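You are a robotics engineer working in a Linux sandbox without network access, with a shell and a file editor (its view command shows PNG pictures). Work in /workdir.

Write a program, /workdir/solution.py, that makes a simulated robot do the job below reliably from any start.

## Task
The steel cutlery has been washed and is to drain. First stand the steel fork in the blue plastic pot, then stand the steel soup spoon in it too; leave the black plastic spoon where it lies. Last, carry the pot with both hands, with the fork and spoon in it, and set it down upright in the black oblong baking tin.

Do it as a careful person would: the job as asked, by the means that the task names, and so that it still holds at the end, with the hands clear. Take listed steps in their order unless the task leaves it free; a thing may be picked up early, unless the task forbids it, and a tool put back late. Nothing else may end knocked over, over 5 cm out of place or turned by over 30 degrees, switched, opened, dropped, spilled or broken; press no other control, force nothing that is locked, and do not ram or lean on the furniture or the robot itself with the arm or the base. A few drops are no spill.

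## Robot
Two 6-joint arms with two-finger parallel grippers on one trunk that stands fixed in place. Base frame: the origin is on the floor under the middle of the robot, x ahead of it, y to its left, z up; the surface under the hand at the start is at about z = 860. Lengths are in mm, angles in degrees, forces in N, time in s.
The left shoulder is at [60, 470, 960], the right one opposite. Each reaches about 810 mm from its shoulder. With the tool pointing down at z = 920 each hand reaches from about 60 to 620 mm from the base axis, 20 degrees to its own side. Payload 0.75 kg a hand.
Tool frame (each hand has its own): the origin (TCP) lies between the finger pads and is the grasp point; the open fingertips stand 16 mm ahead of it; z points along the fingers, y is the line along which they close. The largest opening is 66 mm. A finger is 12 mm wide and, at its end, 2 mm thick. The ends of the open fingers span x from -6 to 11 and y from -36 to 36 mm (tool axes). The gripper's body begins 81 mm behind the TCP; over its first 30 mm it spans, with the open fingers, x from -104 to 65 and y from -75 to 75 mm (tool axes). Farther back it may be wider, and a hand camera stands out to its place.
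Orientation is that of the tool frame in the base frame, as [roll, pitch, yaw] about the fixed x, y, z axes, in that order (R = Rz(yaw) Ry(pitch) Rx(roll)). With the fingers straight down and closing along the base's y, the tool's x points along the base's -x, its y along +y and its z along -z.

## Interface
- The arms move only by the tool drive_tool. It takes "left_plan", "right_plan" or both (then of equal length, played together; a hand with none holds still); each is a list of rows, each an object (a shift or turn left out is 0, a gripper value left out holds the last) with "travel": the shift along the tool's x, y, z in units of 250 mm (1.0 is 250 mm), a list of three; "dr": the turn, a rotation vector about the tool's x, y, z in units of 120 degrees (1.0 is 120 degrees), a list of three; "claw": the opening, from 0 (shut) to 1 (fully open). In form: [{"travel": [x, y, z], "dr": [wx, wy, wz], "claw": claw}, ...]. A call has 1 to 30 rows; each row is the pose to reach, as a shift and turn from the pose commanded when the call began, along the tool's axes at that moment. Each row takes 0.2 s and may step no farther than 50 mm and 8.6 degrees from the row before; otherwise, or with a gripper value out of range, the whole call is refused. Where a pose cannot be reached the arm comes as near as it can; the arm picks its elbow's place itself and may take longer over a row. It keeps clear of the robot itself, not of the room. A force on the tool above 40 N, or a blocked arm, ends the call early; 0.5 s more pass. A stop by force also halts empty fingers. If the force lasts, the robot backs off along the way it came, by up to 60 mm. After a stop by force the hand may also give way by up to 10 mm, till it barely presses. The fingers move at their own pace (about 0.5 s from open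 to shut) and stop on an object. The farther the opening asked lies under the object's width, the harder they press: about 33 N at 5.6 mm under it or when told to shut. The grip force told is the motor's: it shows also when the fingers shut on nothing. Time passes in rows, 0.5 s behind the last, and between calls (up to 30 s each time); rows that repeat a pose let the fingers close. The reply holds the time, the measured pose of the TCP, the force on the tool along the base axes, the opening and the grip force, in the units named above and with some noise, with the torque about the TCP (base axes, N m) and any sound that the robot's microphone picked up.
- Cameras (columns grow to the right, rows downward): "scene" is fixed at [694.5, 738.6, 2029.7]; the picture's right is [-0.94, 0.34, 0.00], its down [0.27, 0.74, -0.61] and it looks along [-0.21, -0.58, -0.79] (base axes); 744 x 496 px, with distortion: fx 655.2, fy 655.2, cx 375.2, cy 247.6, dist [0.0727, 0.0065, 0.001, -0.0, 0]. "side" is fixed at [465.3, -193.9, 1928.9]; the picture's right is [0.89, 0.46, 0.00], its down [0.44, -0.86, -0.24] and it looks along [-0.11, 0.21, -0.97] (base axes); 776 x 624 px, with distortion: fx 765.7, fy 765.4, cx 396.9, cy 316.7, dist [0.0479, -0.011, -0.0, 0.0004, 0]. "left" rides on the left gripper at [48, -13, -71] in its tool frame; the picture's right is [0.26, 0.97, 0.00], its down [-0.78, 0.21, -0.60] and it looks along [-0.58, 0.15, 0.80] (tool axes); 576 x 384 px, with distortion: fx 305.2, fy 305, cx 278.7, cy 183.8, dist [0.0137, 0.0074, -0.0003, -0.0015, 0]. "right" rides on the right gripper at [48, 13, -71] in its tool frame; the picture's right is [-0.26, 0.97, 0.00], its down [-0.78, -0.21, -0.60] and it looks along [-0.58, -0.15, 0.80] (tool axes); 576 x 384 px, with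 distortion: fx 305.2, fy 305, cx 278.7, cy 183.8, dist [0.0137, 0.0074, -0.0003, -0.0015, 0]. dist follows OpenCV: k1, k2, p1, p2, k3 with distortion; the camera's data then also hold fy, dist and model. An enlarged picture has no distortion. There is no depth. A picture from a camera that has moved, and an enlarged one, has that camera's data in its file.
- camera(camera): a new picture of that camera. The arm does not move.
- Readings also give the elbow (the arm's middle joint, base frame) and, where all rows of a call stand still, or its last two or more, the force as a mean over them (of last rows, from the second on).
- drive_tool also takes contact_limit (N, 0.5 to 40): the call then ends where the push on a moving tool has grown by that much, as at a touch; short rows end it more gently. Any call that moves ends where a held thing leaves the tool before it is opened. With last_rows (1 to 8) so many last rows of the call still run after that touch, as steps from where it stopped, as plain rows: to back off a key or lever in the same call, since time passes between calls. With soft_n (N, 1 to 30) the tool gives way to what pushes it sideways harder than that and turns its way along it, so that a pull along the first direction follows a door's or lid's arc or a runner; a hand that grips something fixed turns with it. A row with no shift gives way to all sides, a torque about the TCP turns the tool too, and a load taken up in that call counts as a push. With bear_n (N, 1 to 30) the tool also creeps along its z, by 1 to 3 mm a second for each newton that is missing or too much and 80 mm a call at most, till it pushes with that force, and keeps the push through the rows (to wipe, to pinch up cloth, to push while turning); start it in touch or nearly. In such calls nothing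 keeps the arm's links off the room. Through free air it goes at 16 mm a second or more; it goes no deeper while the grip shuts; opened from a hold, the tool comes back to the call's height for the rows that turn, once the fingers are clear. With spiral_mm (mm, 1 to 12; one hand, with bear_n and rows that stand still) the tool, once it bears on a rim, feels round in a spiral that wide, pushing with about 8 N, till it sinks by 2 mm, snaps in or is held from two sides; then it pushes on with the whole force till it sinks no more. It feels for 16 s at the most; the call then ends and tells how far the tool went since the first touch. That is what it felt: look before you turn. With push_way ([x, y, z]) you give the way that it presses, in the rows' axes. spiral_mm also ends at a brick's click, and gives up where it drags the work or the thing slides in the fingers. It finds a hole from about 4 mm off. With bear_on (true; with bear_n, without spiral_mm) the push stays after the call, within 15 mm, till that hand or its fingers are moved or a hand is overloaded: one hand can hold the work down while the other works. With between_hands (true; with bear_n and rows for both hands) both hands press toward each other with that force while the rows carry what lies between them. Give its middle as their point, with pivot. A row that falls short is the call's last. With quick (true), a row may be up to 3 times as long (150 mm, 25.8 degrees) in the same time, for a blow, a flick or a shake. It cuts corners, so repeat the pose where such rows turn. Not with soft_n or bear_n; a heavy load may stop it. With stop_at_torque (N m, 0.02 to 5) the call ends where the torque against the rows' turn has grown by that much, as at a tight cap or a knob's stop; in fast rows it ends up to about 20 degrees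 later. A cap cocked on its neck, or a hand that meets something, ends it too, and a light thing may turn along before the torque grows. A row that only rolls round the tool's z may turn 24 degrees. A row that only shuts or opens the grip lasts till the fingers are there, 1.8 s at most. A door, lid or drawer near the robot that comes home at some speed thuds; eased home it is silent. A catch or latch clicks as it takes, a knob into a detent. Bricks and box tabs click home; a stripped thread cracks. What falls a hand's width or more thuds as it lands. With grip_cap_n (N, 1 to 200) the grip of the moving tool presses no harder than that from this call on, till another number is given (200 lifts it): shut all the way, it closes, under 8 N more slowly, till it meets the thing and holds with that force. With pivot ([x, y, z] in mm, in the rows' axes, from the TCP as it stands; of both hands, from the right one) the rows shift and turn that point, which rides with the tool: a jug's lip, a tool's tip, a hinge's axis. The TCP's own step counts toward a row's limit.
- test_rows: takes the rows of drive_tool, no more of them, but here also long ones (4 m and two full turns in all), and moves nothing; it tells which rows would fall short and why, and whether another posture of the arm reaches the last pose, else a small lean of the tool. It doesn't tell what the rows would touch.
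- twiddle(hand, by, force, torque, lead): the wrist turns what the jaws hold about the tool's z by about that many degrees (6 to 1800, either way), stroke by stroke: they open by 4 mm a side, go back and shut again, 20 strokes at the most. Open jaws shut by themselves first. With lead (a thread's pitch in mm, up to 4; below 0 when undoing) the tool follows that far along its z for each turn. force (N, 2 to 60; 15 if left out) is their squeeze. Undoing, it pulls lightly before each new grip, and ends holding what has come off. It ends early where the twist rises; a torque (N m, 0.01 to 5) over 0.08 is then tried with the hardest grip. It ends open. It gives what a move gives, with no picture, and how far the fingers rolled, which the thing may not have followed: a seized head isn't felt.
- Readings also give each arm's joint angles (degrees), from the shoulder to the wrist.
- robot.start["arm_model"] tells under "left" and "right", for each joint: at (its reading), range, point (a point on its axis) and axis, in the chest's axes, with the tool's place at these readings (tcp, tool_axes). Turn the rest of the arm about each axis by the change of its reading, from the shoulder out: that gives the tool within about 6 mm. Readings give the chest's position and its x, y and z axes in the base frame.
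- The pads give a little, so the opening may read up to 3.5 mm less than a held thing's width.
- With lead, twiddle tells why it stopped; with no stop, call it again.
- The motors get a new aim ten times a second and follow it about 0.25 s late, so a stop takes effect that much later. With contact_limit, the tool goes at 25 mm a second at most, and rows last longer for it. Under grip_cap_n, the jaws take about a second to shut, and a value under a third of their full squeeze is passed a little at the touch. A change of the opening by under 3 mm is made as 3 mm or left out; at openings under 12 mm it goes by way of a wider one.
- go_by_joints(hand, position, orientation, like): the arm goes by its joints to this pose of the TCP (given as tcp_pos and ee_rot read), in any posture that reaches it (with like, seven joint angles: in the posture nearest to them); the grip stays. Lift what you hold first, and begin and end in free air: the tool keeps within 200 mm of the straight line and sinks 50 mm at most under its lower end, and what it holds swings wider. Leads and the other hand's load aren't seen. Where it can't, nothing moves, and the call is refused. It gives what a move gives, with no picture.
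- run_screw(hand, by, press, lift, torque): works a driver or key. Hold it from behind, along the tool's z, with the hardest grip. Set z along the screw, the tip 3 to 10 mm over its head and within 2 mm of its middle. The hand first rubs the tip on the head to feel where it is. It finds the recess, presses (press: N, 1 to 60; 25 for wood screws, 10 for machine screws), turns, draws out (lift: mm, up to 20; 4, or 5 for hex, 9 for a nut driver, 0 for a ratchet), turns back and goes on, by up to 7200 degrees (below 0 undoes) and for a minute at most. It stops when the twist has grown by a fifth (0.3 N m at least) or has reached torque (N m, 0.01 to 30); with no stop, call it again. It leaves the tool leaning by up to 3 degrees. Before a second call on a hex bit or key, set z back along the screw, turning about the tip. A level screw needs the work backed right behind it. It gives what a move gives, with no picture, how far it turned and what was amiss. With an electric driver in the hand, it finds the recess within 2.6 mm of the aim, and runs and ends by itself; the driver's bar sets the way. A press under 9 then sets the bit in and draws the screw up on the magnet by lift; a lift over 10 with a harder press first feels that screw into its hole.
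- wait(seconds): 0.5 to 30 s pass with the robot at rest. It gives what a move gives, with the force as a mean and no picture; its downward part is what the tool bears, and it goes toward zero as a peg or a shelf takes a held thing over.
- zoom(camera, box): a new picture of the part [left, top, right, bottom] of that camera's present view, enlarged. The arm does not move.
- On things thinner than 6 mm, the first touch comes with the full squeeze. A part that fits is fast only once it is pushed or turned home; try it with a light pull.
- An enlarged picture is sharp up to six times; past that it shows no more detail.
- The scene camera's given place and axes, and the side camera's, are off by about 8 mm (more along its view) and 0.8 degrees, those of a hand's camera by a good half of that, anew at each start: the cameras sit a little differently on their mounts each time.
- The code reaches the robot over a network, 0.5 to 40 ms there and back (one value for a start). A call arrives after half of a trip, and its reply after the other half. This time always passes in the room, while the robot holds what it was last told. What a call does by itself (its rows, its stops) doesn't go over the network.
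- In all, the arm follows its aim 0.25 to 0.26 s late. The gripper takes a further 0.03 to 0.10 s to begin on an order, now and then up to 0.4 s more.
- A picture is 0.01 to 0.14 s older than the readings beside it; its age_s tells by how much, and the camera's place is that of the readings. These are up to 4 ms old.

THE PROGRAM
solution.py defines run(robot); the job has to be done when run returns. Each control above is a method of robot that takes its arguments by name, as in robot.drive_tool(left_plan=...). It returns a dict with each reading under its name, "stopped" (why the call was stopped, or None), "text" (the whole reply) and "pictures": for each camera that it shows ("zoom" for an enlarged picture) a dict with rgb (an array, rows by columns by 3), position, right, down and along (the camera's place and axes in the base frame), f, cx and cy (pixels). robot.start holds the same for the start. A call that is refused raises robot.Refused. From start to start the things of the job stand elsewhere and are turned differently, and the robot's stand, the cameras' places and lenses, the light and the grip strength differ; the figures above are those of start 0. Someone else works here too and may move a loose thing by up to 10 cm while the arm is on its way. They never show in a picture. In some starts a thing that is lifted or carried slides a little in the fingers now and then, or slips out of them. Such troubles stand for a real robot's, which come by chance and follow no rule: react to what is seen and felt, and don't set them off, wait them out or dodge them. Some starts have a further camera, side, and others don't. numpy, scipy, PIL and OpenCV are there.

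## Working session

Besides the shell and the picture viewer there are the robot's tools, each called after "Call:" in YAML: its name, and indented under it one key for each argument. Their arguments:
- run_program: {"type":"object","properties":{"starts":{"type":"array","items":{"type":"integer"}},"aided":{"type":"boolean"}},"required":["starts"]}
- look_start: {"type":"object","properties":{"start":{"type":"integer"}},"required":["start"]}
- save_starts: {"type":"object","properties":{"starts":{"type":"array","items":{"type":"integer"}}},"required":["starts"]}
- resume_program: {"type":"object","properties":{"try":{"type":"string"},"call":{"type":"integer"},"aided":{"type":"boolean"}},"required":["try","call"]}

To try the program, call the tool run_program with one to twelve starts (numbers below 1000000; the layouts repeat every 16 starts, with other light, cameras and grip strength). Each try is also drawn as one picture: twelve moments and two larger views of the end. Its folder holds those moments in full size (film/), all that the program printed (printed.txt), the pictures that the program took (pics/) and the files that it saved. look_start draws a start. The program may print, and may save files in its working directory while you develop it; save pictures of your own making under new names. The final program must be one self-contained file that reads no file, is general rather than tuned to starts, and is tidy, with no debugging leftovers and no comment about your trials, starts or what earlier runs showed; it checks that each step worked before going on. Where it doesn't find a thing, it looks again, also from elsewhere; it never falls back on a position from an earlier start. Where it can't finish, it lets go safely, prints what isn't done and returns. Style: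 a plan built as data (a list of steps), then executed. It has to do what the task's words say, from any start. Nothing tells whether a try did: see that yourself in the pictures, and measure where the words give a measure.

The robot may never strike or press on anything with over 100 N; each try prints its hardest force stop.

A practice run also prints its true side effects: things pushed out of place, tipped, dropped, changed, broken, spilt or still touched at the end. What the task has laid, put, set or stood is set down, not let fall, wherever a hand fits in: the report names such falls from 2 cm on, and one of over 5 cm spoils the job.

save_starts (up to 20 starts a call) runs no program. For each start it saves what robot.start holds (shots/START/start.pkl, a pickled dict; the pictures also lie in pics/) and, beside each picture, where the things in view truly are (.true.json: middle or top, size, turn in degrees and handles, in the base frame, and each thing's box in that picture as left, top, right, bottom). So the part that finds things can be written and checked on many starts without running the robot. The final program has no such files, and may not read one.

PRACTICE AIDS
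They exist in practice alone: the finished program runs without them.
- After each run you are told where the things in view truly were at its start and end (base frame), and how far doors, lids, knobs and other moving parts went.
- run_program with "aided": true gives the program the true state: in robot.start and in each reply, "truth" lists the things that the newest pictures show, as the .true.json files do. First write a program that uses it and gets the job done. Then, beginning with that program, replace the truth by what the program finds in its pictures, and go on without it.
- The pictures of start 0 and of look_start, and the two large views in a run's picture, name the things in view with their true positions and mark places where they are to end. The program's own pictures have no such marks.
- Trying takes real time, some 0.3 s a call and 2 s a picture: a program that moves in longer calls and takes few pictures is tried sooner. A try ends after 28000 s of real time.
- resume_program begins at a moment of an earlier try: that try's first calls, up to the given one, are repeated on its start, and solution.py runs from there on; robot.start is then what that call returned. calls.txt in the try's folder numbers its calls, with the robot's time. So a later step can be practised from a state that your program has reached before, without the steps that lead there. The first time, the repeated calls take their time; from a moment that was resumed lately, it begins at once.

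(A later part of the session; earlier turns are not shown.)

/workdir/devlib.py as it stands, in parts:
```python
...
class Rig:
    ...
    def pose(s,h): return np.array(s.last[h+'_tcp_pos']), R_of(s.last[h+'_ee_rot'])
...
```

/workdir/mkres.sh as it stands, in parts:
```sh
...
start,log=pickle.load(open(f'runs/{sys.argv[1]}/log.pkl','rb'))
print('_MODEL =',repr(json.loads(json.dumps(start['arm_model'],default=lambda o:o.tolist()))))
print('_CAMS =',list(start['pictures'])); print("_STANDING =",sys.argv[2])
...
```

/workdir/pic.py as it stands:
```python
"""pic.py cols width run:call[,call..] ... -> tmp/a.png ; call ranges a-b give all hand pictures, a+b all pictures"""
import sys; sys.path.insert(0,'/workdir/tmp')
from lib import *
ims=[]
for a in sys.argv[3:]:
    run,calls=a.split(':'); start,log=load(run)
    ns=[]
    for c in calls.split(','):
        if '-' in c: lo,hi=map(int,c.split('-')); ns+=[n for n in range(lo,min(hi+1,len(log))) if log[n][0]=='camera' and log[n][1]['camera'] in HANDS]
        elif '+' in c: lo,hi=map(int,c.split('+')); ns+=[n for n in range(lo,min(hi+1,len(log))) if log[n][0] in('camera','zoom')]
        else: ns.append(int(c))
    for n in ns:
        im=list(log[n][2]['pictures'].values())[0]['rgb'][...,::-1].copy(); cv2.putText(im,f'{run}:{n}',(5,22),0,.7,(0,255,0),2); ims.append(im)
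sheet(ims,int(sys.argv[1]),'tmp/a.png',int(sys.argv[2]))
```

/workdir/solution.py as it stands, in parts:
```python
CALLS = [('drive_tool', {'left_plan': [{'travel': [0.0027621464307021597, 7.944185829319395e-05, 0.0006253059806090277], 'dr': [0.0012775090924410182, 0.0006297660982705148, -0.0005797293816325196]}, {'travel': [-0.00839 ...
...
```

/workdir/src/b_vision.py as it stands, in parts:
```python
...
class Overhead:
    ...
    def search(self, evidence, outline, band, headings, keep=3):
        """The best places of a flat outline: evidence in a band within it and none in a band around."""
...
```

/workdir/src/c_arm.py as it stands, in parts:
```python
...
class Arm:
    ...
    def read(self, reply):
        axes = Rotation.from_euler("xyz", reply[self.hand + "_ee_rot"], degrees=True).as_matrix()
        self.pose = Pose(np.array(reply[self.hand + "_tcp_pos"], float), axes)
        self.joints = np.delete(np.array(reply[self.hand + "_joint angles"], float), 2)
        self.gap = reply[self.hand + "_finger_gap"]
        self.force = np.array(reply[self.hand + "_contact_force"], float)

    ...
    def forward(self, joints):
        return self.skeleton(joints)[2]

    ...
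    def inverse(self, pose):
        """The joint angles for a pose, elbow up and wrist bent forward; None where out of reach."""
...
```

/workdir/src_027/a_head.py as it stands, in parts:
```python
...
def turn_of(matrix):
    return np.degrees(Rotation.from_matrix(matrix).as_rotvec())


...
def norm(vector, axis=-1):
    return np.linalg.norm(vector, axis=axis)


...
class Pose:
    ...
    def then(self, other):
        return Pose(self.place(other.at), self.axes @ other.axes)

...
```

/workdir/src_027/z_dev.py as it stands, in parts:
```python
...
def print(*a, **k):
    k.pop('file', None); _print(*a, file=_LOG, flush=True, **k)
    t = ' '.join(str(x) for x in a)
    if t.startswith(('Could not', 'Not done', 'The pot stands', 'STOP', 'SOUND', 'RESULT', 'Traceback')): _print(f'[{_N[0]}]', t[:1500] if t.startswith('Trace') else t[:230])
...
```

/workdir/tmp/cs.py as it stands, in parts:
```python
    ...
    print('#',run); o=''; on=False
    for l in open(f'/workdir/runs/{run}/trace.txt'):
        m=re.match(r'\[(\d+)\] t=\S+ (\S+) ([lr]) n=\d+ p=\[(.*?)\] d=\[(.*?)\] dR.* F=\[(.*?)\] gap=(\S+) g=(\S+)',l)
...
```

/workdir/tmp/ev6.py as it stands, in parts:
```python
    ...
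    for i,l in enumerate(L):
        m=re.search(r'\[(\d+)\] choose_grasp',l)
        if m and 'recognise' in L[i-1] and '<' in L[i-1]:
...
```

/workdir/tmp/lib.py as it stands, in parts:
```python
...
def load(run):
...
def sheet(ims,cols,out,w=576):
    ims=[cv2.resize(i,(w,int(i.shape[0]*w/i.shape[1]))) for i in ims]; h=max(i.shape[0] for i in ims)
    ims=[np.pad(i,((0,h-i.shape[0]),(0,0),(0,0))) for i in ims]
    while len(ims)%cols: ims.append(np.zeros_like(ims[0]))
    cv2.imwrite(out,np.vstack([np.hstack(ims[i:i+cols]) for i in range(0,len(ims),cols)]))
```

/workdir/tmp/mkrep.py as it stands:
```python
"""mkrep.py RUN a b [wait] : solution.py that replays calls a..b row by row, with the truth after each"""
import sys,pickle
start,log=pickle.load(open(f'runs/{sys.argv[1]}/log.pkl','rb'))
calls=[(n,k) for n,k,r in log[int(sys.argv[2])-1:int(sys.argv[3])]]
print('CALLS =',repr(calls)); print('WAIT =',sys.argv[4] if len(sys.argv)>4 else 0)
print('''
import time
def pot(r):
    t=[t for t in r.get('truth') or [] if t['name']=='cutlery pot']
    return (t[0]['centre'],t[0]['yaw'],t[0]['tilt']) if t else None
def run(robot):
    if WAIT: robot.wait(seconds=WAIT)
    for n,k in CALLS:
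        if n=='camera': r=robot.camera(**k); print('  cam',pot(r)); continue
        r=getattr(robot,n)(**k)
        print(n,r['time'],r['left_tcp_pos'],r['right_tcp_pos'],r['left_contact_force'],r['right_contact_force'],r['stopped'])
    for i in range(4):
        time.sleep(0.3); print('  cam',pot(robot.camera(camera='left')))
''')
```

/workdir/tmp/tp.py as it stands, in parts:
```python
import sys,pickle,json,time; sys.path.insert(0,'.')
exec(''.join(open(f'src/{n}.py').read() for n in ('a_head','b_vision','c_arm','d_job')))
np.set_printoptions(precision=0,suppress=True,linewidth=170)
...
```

Call:
resume_program:
  try: "029_start42"
  call: 197
  aided: true

```text
start 42: the program ran to its end; ended at 257 s after 8 calls; force stops 0; side effects: cutlery pot tipped; cutlery pot was let fall 4 cm into its place; picture: runs/031_start42/film.png
truly, at the start (base frame, mm): fork middle [303.0, 180.0, 863.0], turned -90.0 degrees; cutlery pot middle [386.0, 129.0, 918.0], turned -17.0 degrees; soup spoon middle [427.0, -106.0, 863.0], turned 92.0 degrees; pie tin middle [605.0, 119.0, 877.0], turned -90.0 degrees; salad spoon middle [333.0, 350.0, 863.0], turned -90.0 degrees; drinking bottle cap middle [600.0, 510.0, 1077.0], turned -90.0 degrees
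truly, at the end (base frame, mm): fork middle [616.0, 47.0, 873.0], turned 177.0 degrees; cutlery pot middle [572.0, 60.0, 907.0], turned -90.0 degrees; soup spoon middle [615.0, 68.0, 871.0], turned 179.0 degrees; pie tin middle [605.0, 119.0, 877.0], turned -90.0 degrees; salad spoon middle [333.0, 350.0, 863.0], turned -90.0 degrees; drinking bottle middle [600.0, 510.0, 977.0], turned -90.0 degrees; drinking bottle cap middle [600.0, 510.0, 1077.0], turned -90.0 degrees
drive_tool 255.3 [538.6, 94.8, 1022.4] [517.6, 24.7, 1011.5] [-16.3, 5.3, -0.7] [-13.9, -11.4, 1.3] None
  cam ([572.0, 60.0, 907.0], -90.0, 87)
  cam ([572.0, 60.0, 907.0], -90.0, 87)
  cam ([572.0, 60.0, 907.0], -90.0, 87)
  cam ([572.0, 60.0, 907.0], -90.0, 87)
  cam ([572.0, 60.0, 907.0], -90.0, 87)
  cam ([572.0, 60.0, 907.0], -90.0, 87)
```

```bash
cd /workdir && cat > tmp/mkrow.py <<'E'
"""mkrow.py RUN n parts : solution.py that replays call n row by row"""
import sys,pickle
start,log=pickle.load(open(f'runs/{sys.argv[1]}/log.pkl','rb'))
print('K =',repr(log[int(sys.argv[2])-1][1])); print('PARTS =',sys.argv[3])
print('''
import time, numpy as np
from scipy.spatial.transform import Rotation as R
def pot(r):
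    t=[t for t in r.get('truth') or [] if t['name']=='cutlery pot']
    return (t[0]['centre'],t[0]['yaw'],t[0]['tilt']) if t else None
def run(robot):
    prev={h:(np.zeros(3),R.identity()) for h in K}
    for i in range(len(K['left_plan'])):
        steps={}
        for h in K:
            p,r=np.array(K[h][i]['travel'])*250,R.from_rotvec(np.radians(np.array(K[h][i]['dr'])*120))
            p0,r0=prev[h]; steps[h]=(r0.inv().apply(p-p0),(r0.inv()*r).as_rotvec()); prev[h]=(p,r)
        print('row',i,{h:(np.round(s[0],1).tolist(),np.round(np.degrees(s[1]),1).tolist()) for h,s in steps.items()})
        for j in range(PARTS):
            r=robot.drive_tool(**{h:[{'travel':(s[0]/250/PARTS).tolist(),'dr':(np.degrees(s[1])/120/PARTS).tolist()}] for h,s in steps.items()})
            print('  ',r['time'],r['left_tcp_pos'],r['right_tcp_pos'],r['left_contact_force'],r['right_contact_force'],r['stopped'],pot(robot.camera(camera='left')))
        robot.camera(camera='right')
''')
E
python3 tmp/mkrow.py 029_start42 198 2 > solution.py
```

```text
(no output)
```

Call:
resume_program:
  try: "029_start42"
  call: 197
  aided: true

```text
start 42: the program ran to its end; ended at 258 s after 25 calls; force stops 0; side effects: cutlery pot tipped; cutlery pot was let fall 4 cm into its place; picture: runs/032_start42/film.png
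truly, at the start (base frame, mm): fork middle [303.0, 180.0, 863.0], turned -90.0 degrees; cutlery pot middle [386.0, 129.0, 918.0], turned -17.0 degrees; soup spoon middle [427.0, -106.0, 863.0], turned 92.0 degrees; pie tin middle [605.0, 119.0, 877.0], turned -90.0 degrees; salad spoon middle [333.0, 350.0, 863.0], turned -90.0 degrees; drinking bottle cap middle [600.0, 510.0, 1077.0], turned -90.0 degrees
truly, at the end (base frame, mm): fork middle [624.0, 48.0, 869.0], turned 161.0 degrees; cutlery pot middle [571.0, 62.0, 907.0], turned -94.0 degrees; soup spoon middle [618.0, 57.0, 874.0], turned -179.0 degrees; pie tin middle [605.0, 119.0, 877.0], turned -90.0 degrees; salad spoon middle [333.0, 350.0, 863.0], turned -90.0 degrees; drinking bottle middle [600.0, 510.0, 977.0], turned -90.0 degrees; drinking bottle cap middle [600.0, 510.0, 1077.0], turned -90.0 degrees
row 0 {'left_plan': ([0.7, 0.0, 0.2], [0.2, 0.1, -0.1]), 'right_plan': ([0.8, -2.7, -0.1], [0.3, 0.1, 0.1])}
   251.0 [526.4, 119.4, 1016.8] [508.4, 24.5, 1000.6] [-10.2, 12.0, 1.1] [-4.6, -12.2, 3.9] None ([527.0, 74.0, 952.0], -25.0, 5)
   251.8 [526.7, 119.5, 1016.5] [508.6, 24.4, 1000.7] [-8.5, 11.9, 1.0] [-8.3, -11.9, 2.4] None ([528.0, 74.0, 952.0], -25.0, 5)
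row 1 {'left_plan': ([-2.8, 5.1, 2.9], [0.4, -0.1, 0.3]), 'right_plan': ([-2.0, -3.7, -0.8], [0.3, -0.1, 0.1])}
   252.7 [519.4, 106.1, 1018.3] [505.4, 27.9, 1002.1] [-14.5, 3.9, -0.1] [-10.8, -8.9, 1.0] None ([550.0, 65.0, 929.0], -68.0, 56)
   253.4 [522.4, 103.6, 1019.9] [504.9, 29.7, 1005.2] [-15.5, 4.9, -0.1] [-5.0, -5.8, 1.6] None ([571.0, 62.0, 907.0], -94.0, 87)
row 2 {'left_plan': ([-2.1, 5.5, 2.8], [0.5, -0.0, 0.2]), 'right_plan': ([-1.3, -5.7, -0.7], [0.5, 0.0, 0.2])}
   254.3 [524.5, 101.9, 1019.6] [505.9, 30.5, 1008.1] [-15.4, 5.9, 0.4] [-14.7, -10.9, 1.8] None ([571.0, 62.0, 907.0], -94.0, 87)
   255.1 [527.3, 100.4, 1019.3] [506.8, 29.5, 1008.2] [-15.7, 6.7, -0.7] [-12.1, -9.3, 1.2] None ([571.0, 62.0, 907.0], -94.0, 87)
row 3 {'left_plan': ([-2.0, 5.5, 2.8], [0.5, -0.0, 0.2]), 'right_plan': ([-1.3, -5.7, -0.6], [0.5, 0.0, 0.2])}
   256.0 [530.6, 98.2, 1019.6] [509.9, 27.3, 1008.6] [-16.8, 6.2, -0.2] [-12.7, -10.9, 2.5] None ([571.0, 62.0, 907.0], -94.0, 87)
   256.9 [532.1, 96.5, 1020.5] [511.6, 26.7, 1010.6] [-16.3, 5.7, -0.6] [-14.3, -11.1, 1.4] None ([571.0, 62.0, 907.0], -94.0, 87)
row 4 {'left_plan': ([-2.0, 5.6, 2.7], [0.5, -0.0, 0.2]), 'right_plan': ([-1.3, -5.7, -0.6], [0.5, 0.0, 0.2])}
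   257.7 [534.5, 95.6, 1021.3] [514.8, 24.7, 1010.8] [-16.0, 5.4, -1.0] [-13.9, -11.8, 1.2] None ([571.0, 62.0, 907.0], -94.0, 87)
   258.4 [539.0, 93.7, 1020.8] [517.9, 23.7, 1011.9] [-16.6, 7.7, -1.0] [-13.0, -10.7, 1.9] None ([571.0, 62.0, 907.0], -94.0, 87)
```

```bash
cd /workdir && ls runs/032_start42/pics | head -30; python3 - <<'E'
import sys; sys.path.insert(0,'/workdir/tmp')
from lib import *
start,log=load('029_start42')
ims=[log[n][2]['pictures'][log[n][1]['camera']]['rgb'][...,::-1] for n in (155,156,193,194,196,197)]
fs=sorted(glob.glob('runs/032_start42/pics/*.png'))
fs=[f for f in fs if not os.path.basename(f).startswith('000')]
ims+=[cv2.imread(f) for f in fs[1:4]]
print(fs[1:4])
sheet(ims,3,'tmp/a.png',620)
E
```

```text
229_right.json
229_right.png
231_left.json
231_left.png
233_left.json
233_left.png
234_right.json
234_right.png
236_left.json
236_left.png
238_left.json
238_left.png
239_right.json
239_right.png
241_left.json
241_left.png
243_left.json
243_left.png
244_right.json
244_right.png
246_left.json
246_left.png
248_left.json
248_left.png
249_right.json
249_right.png
251_left.json
251_left.png
253_left.json
253_left.png
['runs/032_start42/pics/231_left.png', 'runs/032_start42/pics/233_left.png', 'runs/032_start42/pics/234_right.png']
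```

View /workdir/tmp/a.png

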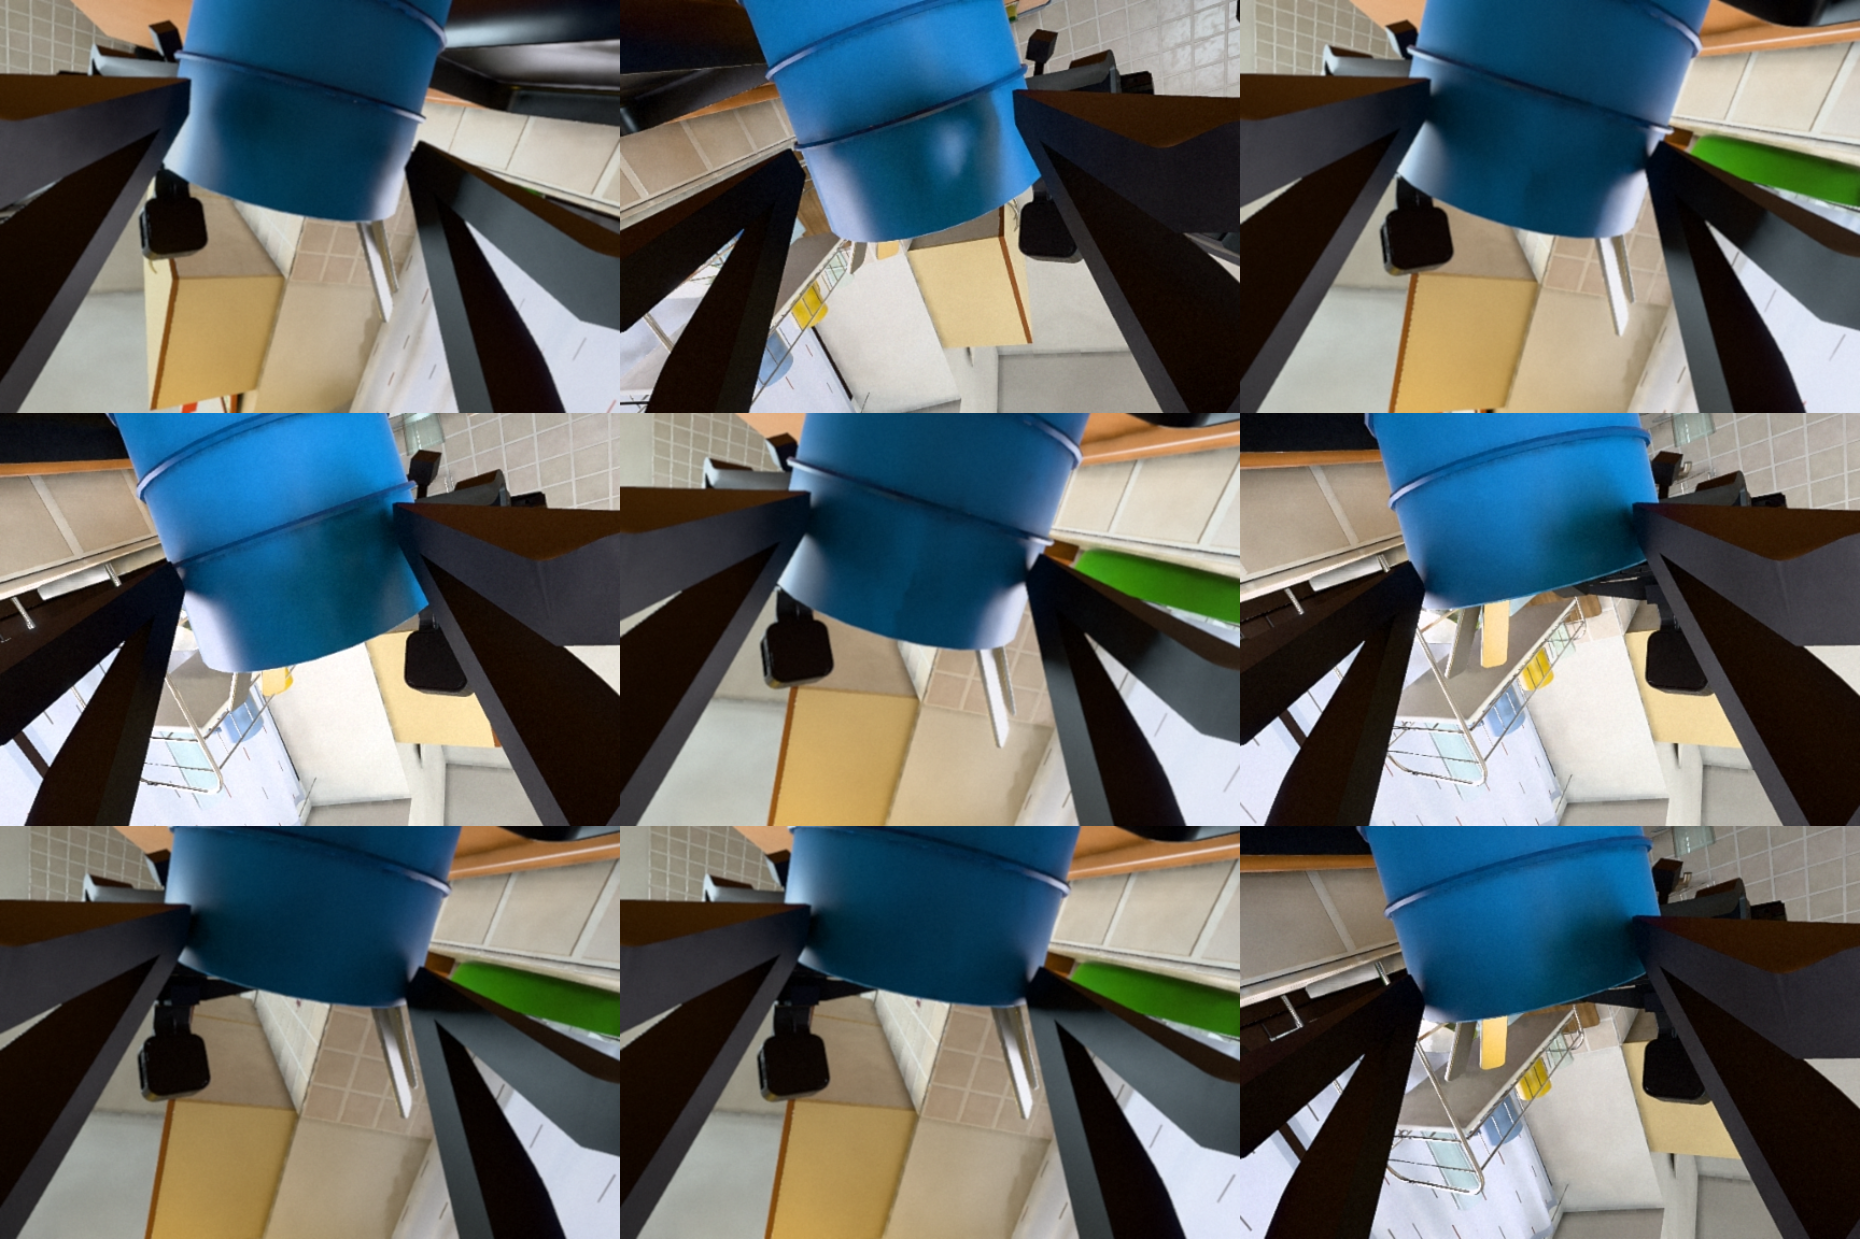

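```bash
cd /workdir && python3 tmp/mkrep.py 029_start42 195 197 8 > solution.py && sed -i "s/    if WAIT: robot.wait(seconds=WAIT)/    for i in range(WAIT): robot.wait(seconds=1); print('  wait',pot(robot.camera(camera='left')))/" solution.py
```

```text
(no output)
```

Call:
resume_program:
  try: "029_start42"
  call: 194
  aided: true

```text
start 42: the program ran to its end; ended at 263 s after 23 calls; force stops 0; side effects: cutlery pot is still touched; picture: runs/033_start42/film.png
truly, at the start (base frame, mm): fork middle [303.0, 180.0, 863.0], turned -90.0 degrees; cutlery pot middle [386.0, 129.0, 918.0], turned -17.0 degrees; soup spoon middle [427.0, -106.0, 863.0], turned 92.0 degrees; pie tin middle [605.0, 119.0, 877.0], turned -90.0 degrees; salad spoon middle [333.0, 350.0, 863.0], turned -90.0 degrees; drinking bottle cap middle [600.0, 510.0, 1077.0], turned -90.0 degrees
truly, at the end (base frame, mm): fork middle [549.0, 79.0, 995.0], turned 168.0 degrees; cutlery pot middle [529.0, 72.0, 969.0], turned -24.0 degrees; soup spoon middle [543.0, 76.0, 996.0], turned -163.0 degrees; pie tin middle [605.0, 119.0, 877.0], turned -90.0 degrees; salad spoon middle [333.0, 350.0, 863.0], turned -90.0 degrees; drinking bottle middle [600.0, 510.0, 977.0], turned -90.0 degrees; drinking bottle cap middle [600.0, 510.0, 1077.0], turned -90.0 degrees
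  wait ([505.0, 82.0, 970.0], -22.0, 4)
  wait ([506.0, 82.0, 970.0], -22.0, 4)
  wait ([506.0, 82.0, 970.0], -23.0, 4)
  wait ([506.0, 82.0, 970.0], -23.0, 4)
  wait ([506.0, 82.0, 970.0], -23.0, 4)
  wait ([507.0, 82.0, 970.0], -23.0, 4)
  wait ([507.0, 82.0, 970.0], -23.0, 4)
  wait ([507.0, 82.0, 970.0], -23.0, 4)
drive_tool 262.1 [523.8, 117.5, 1016.4] [506.3, 25.3, 998.7] [-14.7, 12.9, -1.3] [-15.8, -21.5, 1.1] None
  cam ([529.0, 72.0, 969.0], -24.0, 4)
  cam ([529.0, 72.0, 969.0], -24.0, 4)
  cam ([529.0, 72.0, 969.0], -24.0, 4)
  cam ([529.0, 72.0, 969.0], -24.0, 4)
  cam ([529.0, 72.0, 969.0], -24.0, 4)
  cam ([529.0, 72.0, 969.0], -24.0, 4)
```

```bash
cd /workdir && python3 tmp/mkrep.py 029_start48 232 241 6 > solution.py && sed -i "s/    if WAIT: robot.wait(seconds=WAIT)/    for i in range(WAIT): robot.wait(seconds=1); print('  wait',pot(robot.camera(camera='left')))/; s/^        print(n,r\['time'\].*/&; print('     ',pot(robot.camera(camera='left'))); robot.camera(camera='right')/" solution.py; python3 pic.py 3 620 029_start48:226,227,237,238,240,241
```

```text
(no output)
```

Call:
resume_program:
  try: "029_start48"
  call: 231
  aided: true

```text
start 48: the program ran to its end; ended at 331 s after 38 calls; force stops 0; side effects: cutlery pot is still touched; picture: runs/034_start48/film.png
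truly, at the start (base frame, mm): fork middle [294.0, 180.0, 863.0], turned -90.0 degrees; cutlery pot middle [372.0, 57.0, 918.0], turned -92.0 degrees; soup spoon middle [368.0, -143.0, 863.0], turned -97.0 degrees; pie tin middle [631.0, 47.0, 877.0], turned 99.0 degrees; salad spoon middle [324.0, 350.0, 863.0], turned -90.0 degrees
truly, at the end (base frame, mm): fork middle [391.0, 62.0, 945.0], turned 166.0 degrees; cutlery pot middle [373.0, 55.0, 918.0], turned -93.0 degrees; soup spoon middle [387.0, 67.0, 943.0], turned -151.0 degrees; pie tin middle [631.0, 47.0, 877.0], turned 99.0 degrees; salad spoon middle [324.0, 350.0, 863.0], turned -90.0 degrees
truly, parts that move: cutlery drawer slides from 0 (shut) to 351 (open) mm: 0 at the start, 0 to 0 on the way, 0 at the end
  wait ([372.0, 57.0, 918.0], -94.0, 0)
  wait ([372.0, 57.0, 918.0], -94.0, 0)
  wait ([372.0, 57.0, 918.0], -94.0, 0)
  wait ([373.0, 57.0, 918.0], -94.0, 0)
  wait ([373.0, 57.0, 918.0], -94.0, 0)
  wait ([373.0, 57.0, 918.0], -94.0, 0)
drive_tool 324.0 [366.7, 103.6, 958.4] [369.0, 6.2, 963.8] [4.9, 8.4, -11.7] [5.5, -1.8, -9.6] None
      ([373.0, 57.0, 918.0], -94.0, 0)
drive_tool 325.0 [365.5, 103.6, 961.0] [367.8, 6.2, 962.6] [4.1, 6.8, -12.0] [0.4, -6.9, -11.6] None
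      ([372.0, 57.0, 918.0], -95.0, 1)
drive_tool 326.0 [365.3, 103.6, 962.5] [367.6, 5.9, 964.0] [1.8, 8.8, -12.3] [2.4, -5.9, -11.2] None
      ([371.0, 57.0, 919.0], -94.0, 1)
drive_tool 326.9 [365.4, 103.6, 962.9] [367.2, 5.6, 967.5] [1.7, 7.5, -11.6] [1.0, -8.5, -11.7] None
      ([371.0, 57.0, 919.0], -95.0, 2)
drive_tool 328.1 [364.9, 104.0, 968.6] [366.8, 5.2, 973.3] [1.1, 10.0, -11.9] [-2.1, -11.6, -12.0] None
      ([371.0, 56.0, 918.0], -94.0, 1)
  cam ([371.0, 56.0, 918.0], -94.0, 1)
  cam ([371.0, 56.0, 918.0], -94.0, 1)
drive_tool 329.5 [366.8, 102.4, 983.4] [368.6, 6.3, 993.0] [0.4, 3.5, -8.5] [1.4, -4.8, -8.5] None
      ([373.0, 55.0, 918.0], -93.0, 0)
  cam ([373.0, 55.0, 918.0], -93.0, 0)
  cam ([373.0, 55.0, 918.0], -93.0, 0)
  cam ([373.0, 55.0, 918.0], -93.0, 0)
  cam ([373.0, 55.0, 918.0], -93.0, 0)
  cam ([373.0, 55.0, 918.0], -93.0, 0)
  cam ([373.0, 55.0, 918.0], -93.0, 0)
```

View /workdir/tmp/a.png

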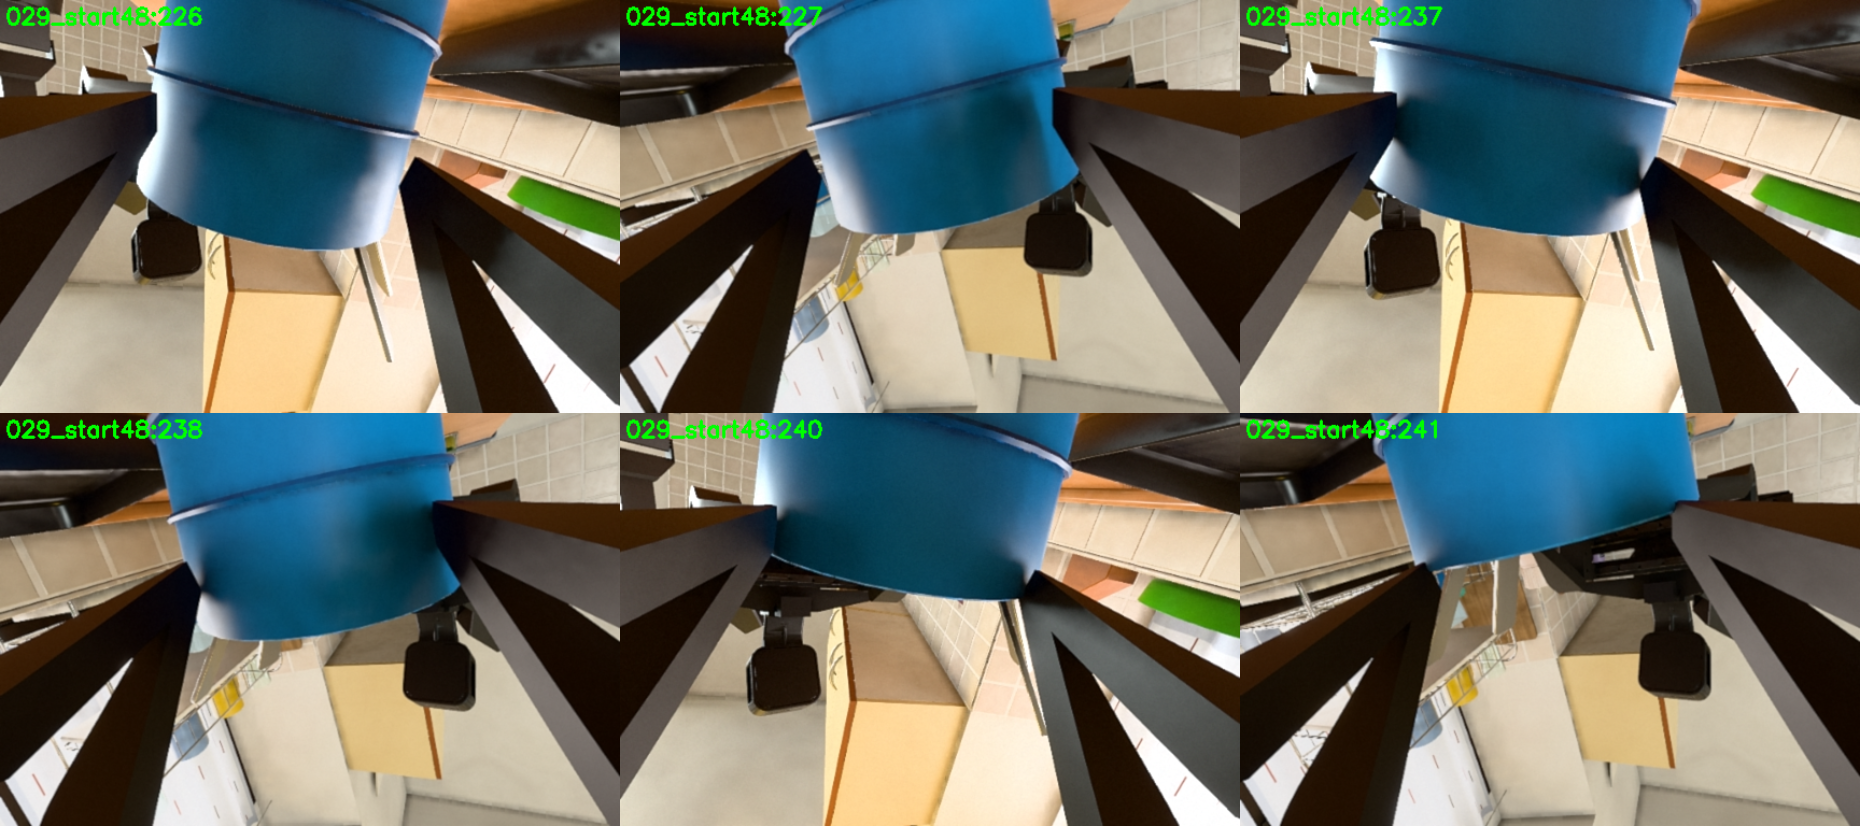

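```bash
cd /workdir && python3 - <<'E'
import sys,re; sys.path.insert(0,'/workdir/tmp')
from lib import *
ims=[]
for s in (33,35,37,38,41,45,46,47,48,50,52):
    run=f'029_start{s}'; L=open(f'runs/{run}/trace.txt').read().split('\n')
    i=max(i for i,l in enumerate(L) if l.startswith('== set the pot down'))
    ns=[int(re.search(r'\[(\d+)\]',l).group(1)) for l in L[i:] if 'steady' in l]
    print(s,[float(re.search(r'slid (\S+)',l).group(1)) for l in L[max(i for i,l in enumerate(L) if l.startswith('== lift')):] if 'steady' in l])
    start,log=load(run); n=ns[2]
    for m in (n-1,n):
        im=list(log[m][2]['pictures'].values())[0]['rgb'][:260,80:500,::-1].copy(); cv2.putText(im,f'{s}:{m}',(5,22),0,.7,(0,255,0),2); ims.append(im)
sheet(ims,4,'tmp/a.png',480)
E
```

```text
33 [-0.1, -0.3, -0.4, 0.0, 0.6, 0.9, 0.8, 1.1, 0.7, 1.0, 0.9, 0.5, 0.8, 0.8, 1.0, 0.8, 1.0, 0.9, 0.5, 0.8, 1.0, 1.3]
35 [2.0, 1.9, 3.3, 3.1, 3.0, 2.9, 3.1, 3.2, 3.6, 4.0, 4.0, 4.2, 4.0, 4.1, 3.9, 3.6, 3.6, 3.3, 3.1, 3.1, 3.1, 2.9, 3.0, 1.7]
37 [1.9, 2.0, 1.7, 1.9, 1.8, 2.3, 2.4, 2.4, 2.3, 2.3, 2.4, 2.2, 2.2, 2.6, 2.3, 2.4, 2.3, 2.7, 2.3, 2.3, 2.2, 2.2, 2.3, 2.5, 2.5, 2.5]
38 [1.4, 1.6, 1.4, 1.6, 1.6, 1.9, 1.5, 1.9, 2.0, 1.9, 1.8, 1.7, 3.5, 3.7, 4.2, 4.2, 4.3, 4.3, 4.0, 3.9, 4.0, -1.1]
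41 [-0.0, 1.2, 2.3, 1.9, 1.3, 1.4, 1.2, 1.3, 1.4, 1.7, 1.6, 1.2, 1.1, 1.4, 1.0, 1.5, 1.9, 1.9, 1.6, 1.6, -1.6]
45 [1.3, 1.1, 1.5, 1.4, 1.3, 1.1, 1.3, 1.5, 1.3, 1.3, 1.2, 1.6, 1.9, 2.2, 2.0, 1.5, 1.2, 1.3, 1.0, 0.9, 1.2, 1.1, 0.7]
46 [0.3, 0.6, 0.2, 0.7, 0.7, 0.8, 0.6, 0.0, 0.0, 0.3, 0.6, 0.6, 0.4, 1.1, 1.2, 1.2, 1.3, 1.0, 1.3, 0.6]
47 [2.6, 2.3, 2.1, 3.3, 2.7, 3.2, 3.0, 3.2, 3.2, 4.1, 4.1, 3.7, 3.7, 3.9, 3.7, 4.1, 3.9, 4.0, 3.6, 3.7, 1.8, 0.5]
48 [2.9, 2.6, 2.3, 2.2, 2.4, 2.1, 2.6, 2.4, 2.8, 2.7, 2.8, 2.2, 2.4, 2.5, 2.5, 2.6, 2.8, 2.9, 2.9, 2.3, 3.0, 2.7, 0.3]
50 [5.3, 6.0, 6.0, 6.3, 6.4, 7.0, 6.9, 6.9, 6.7, 6.5, 6.6, 7.2, 7.5, 7.4, 6.9, 6.4, 6.8, 6.3, 6.5, 5.7, 3.6, -0.0]
52 [0.4, 0.1, 0.1, 0.4, 0.3, 0.4, 0.6, 0.5, 0.6, 0.6, 0.1, 0.2, 0.8, 0.4, 0.8, 0.5, 0.9, 0.3, 0.7, 0.8, -0.4]
```

View /workdir/tmp/a.png

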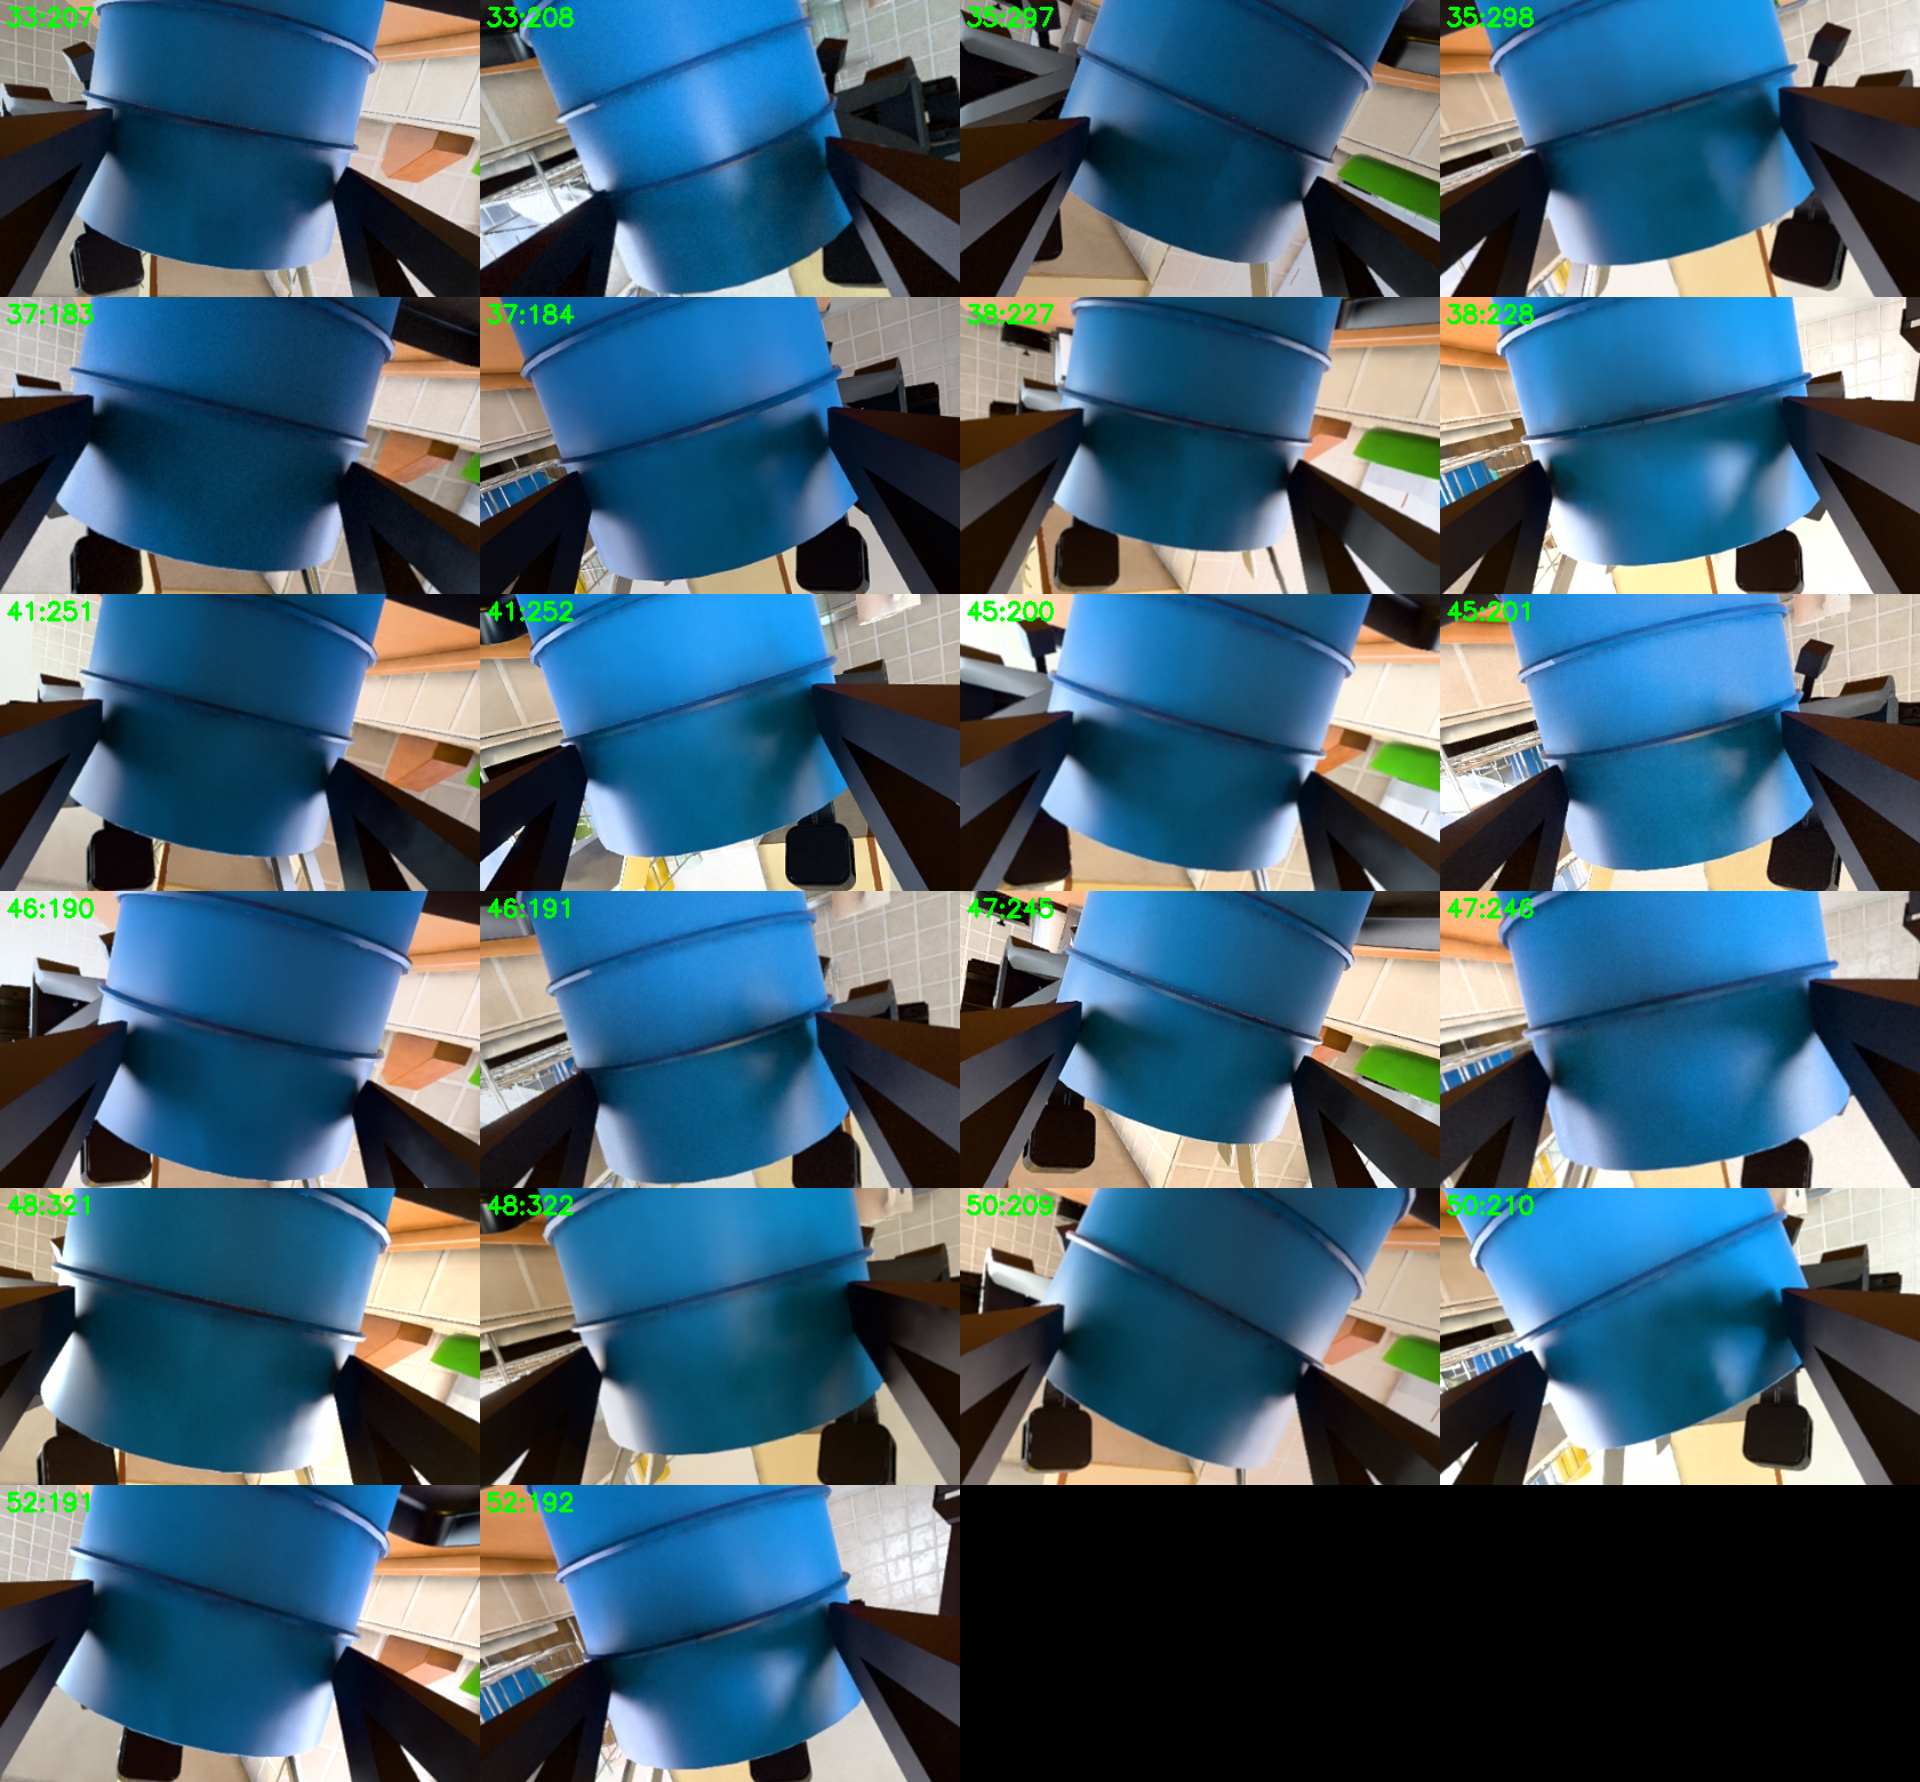

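```bash
cd /workdir && cat > tmp/mkh.py <<'E'
"""mkh.py RUN n body.py : solution.py with helpers for experiments from call n of RUN on"""
import sys,pickle,json
start,log=pickle.load(open(f'runs/{sys.argv[1]}/log.pkl','rb')); n=int(sys.argv[2])
print(''.join(open(f'src/{x}.py').read() for x in ('a_head','b_vision','c_arm','d_job')))
print('_MODEL =',repr(json.loads(json.dumps(start['arm_model'],default=lambda o:o.tolist()))))
print('CALLS =',repr({i+1:(c,k) for i,(c,k,r) in enumerate(log) if n<=i<n+60 and c=='drive_tool'}))
print('''
import time
np.set_printoptions(precision=1,suppress=True,linewidth=200)
class H:
    def __init__(s,robot):
        s.robot=robot; r=dict(robot.wait(seconds=0.5)); r['arm_model']=_MODEL
        r['chest position']=robot.start.get('chest position') or r['chest position']
        s.arms=[Arm(h,r) for h in HANDS]; s.r=r
    def pot(s,cam='left'):
        r=s.robot.camera(camera=cam); t=[t for t in r.get('truth') or [] if t['name']=='cutlery pot']
        return (t[0]['centre'],t[0]['yaw'],t[0]['tilt']) if t else None
    def call(s,tag,**k):
        r=s.r=s.robot.drive_tool(**k)
        for a in s.arms: a.read(r)
        print(tag,r['time'],*[a.pose.at for a in s.arms],*[a.force for a in s.arms],r['stopped'] or '',s.pot())
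    def replay(s,a,b):
        for n in range(a,b+1):
            if n in CALLS: s.call(f'#{n}',**CALLS[n][1])
    def steps(s,tag,steps,rows=2,**kw):
        s.call(tag,**{a.hand+'_plan':[{'travel':(st.at/250*(i+1)/rows).tolist(),'dr':(turn_of(st.axes)/120*(i+1)/rows).tolist(),**kw} for i in range(rows)] for a,st in zip(s.arms,steps)})
    def push(s,f):
        across=(s.arms[1].pose.at-s.arms[0].pose.at)*[1,1,0]; across/=norm(across); st=[]
        for a in s.arms:
            at=a.forward(a.joints).at
            lev=np.array([a.forward(a.joints+d).at-at for d in np.eye(6)*0.1])/np.radians(100.)
            st.append(a.forward(a.joints).inverse().then(a.forward(a.joints+lev@(-a.side*f*across)/STIFFNESS)))
        s.steps(f'push{f}',st)
    def shift(s,l,r=None,rows=2,**kw):
        r=l if r is None else r
        s.steps(f'shift{l}{r}',[Pose(np.array(v,float)@a.pose.axes) for a,v in zip(s.arms,(l,r))],rows,**kw)
def run(robot):
    h=H(robot)
''')
print(''.join('    '+l for l in open(sys.argv[3])))
E
cat > tmp/b.py <<'E'
h.push(5)
h.replay(232,239)
h.pot('right')
E
python3 tmp/mkh.py 029_start48 231 tmp/b.py > solution.py
```

```text
(no output)
```

Call:
resume_program:
  try: "029_start48"
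  call: 231
  aided: true

```text
start 48: the program ran to its end; ended at 322 s after 16 calls; force stops 0; side effects: cutlery pot is still touched; picture: runs/035_start48/film.png
truly, at the start (base frame, mm): fork middle [294.0, 180.0, 863.0], turned -90.0 degrees; cutlery pot middle [372.0, 57.0, 918.0], turned -92.0 degrees; soup spoon middle [368.0, -143.0, 863.0], turned -97.0 degrees; pie tin middle [631.0, 47.0, 877.0], turned 99.0 degrees; salad spoon middle [324.0, 350.0, 863.0], turned -90.0 degrees
truly, at the end (base frame, mm): fork middle [389.0, 62.0, 967.0], turned 171.0 degrees; cutlery pot middle [371.0, 54.0, 941.0], turned -94.0 degrees; soup spoon middle [385.0, 66.0, 965.0], turned -146.0 degrees; pie tin middle [631.0, 47.0, 877.0], turned 99.0 degrees; salad spoon middle [324.0, 350.0, 863.0], turned -90.0 degrees
push5 315.9 [365.5 103.1 956.9] [367.6   5.8 963.4] [-6.7 18.1 -0.7] [ -5.  -17.5   4.8]  ([372.0, 56.0, 918.0], -94.0, 0)
#232 316.9 [365.4 103.2 956.9] [367.5   5.9 963.5] [  1.3  11.7 -11.8] [ -1.7 -13.5  -9.2]  ([372.0, 56.0, 918.0], -94.0, 0)
#233 317.8 [365.  103.3 959.4] [367.1   6.1 963.5] [  0.5  12.6 -12.5] [  0.3 -13.1 -11.7]  ([371.0, 58.0, 919.0], -94.0, 2)
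#234 318.8 [364.9 103.  964.2] [366.6   5.9 963.9] [  2.   12.  -11.7] [  1.  -11.  -12.4]  ([370.0, 59.0, 922.0], -94.0, 5)
#235 319.7 [365.1 103.1 964.8] [366.9   6.  965.5] [  1.7  12.9 -10.6] [  3.2 -10.8 -13.1]  ([371.0, 58.0, 923.0], -94.0, 4)
#236 320.9 [364.8 102.6 968.3] [366.4   5.3 975. ] [  0.3  12.4 -12.7] [ -0.5 -12.9 -10.6]  ([371.0, 55.0, 929.0], -94.0, 1)
#239 322.2 [364.4 103.6 978.5] [365.4   6.2 988.7] [ -0.7  10.5 -13. ] [ -1.6 -13.2 -10. ]  ([371.0, 54.0, 940.0], -94.0, 4)
```

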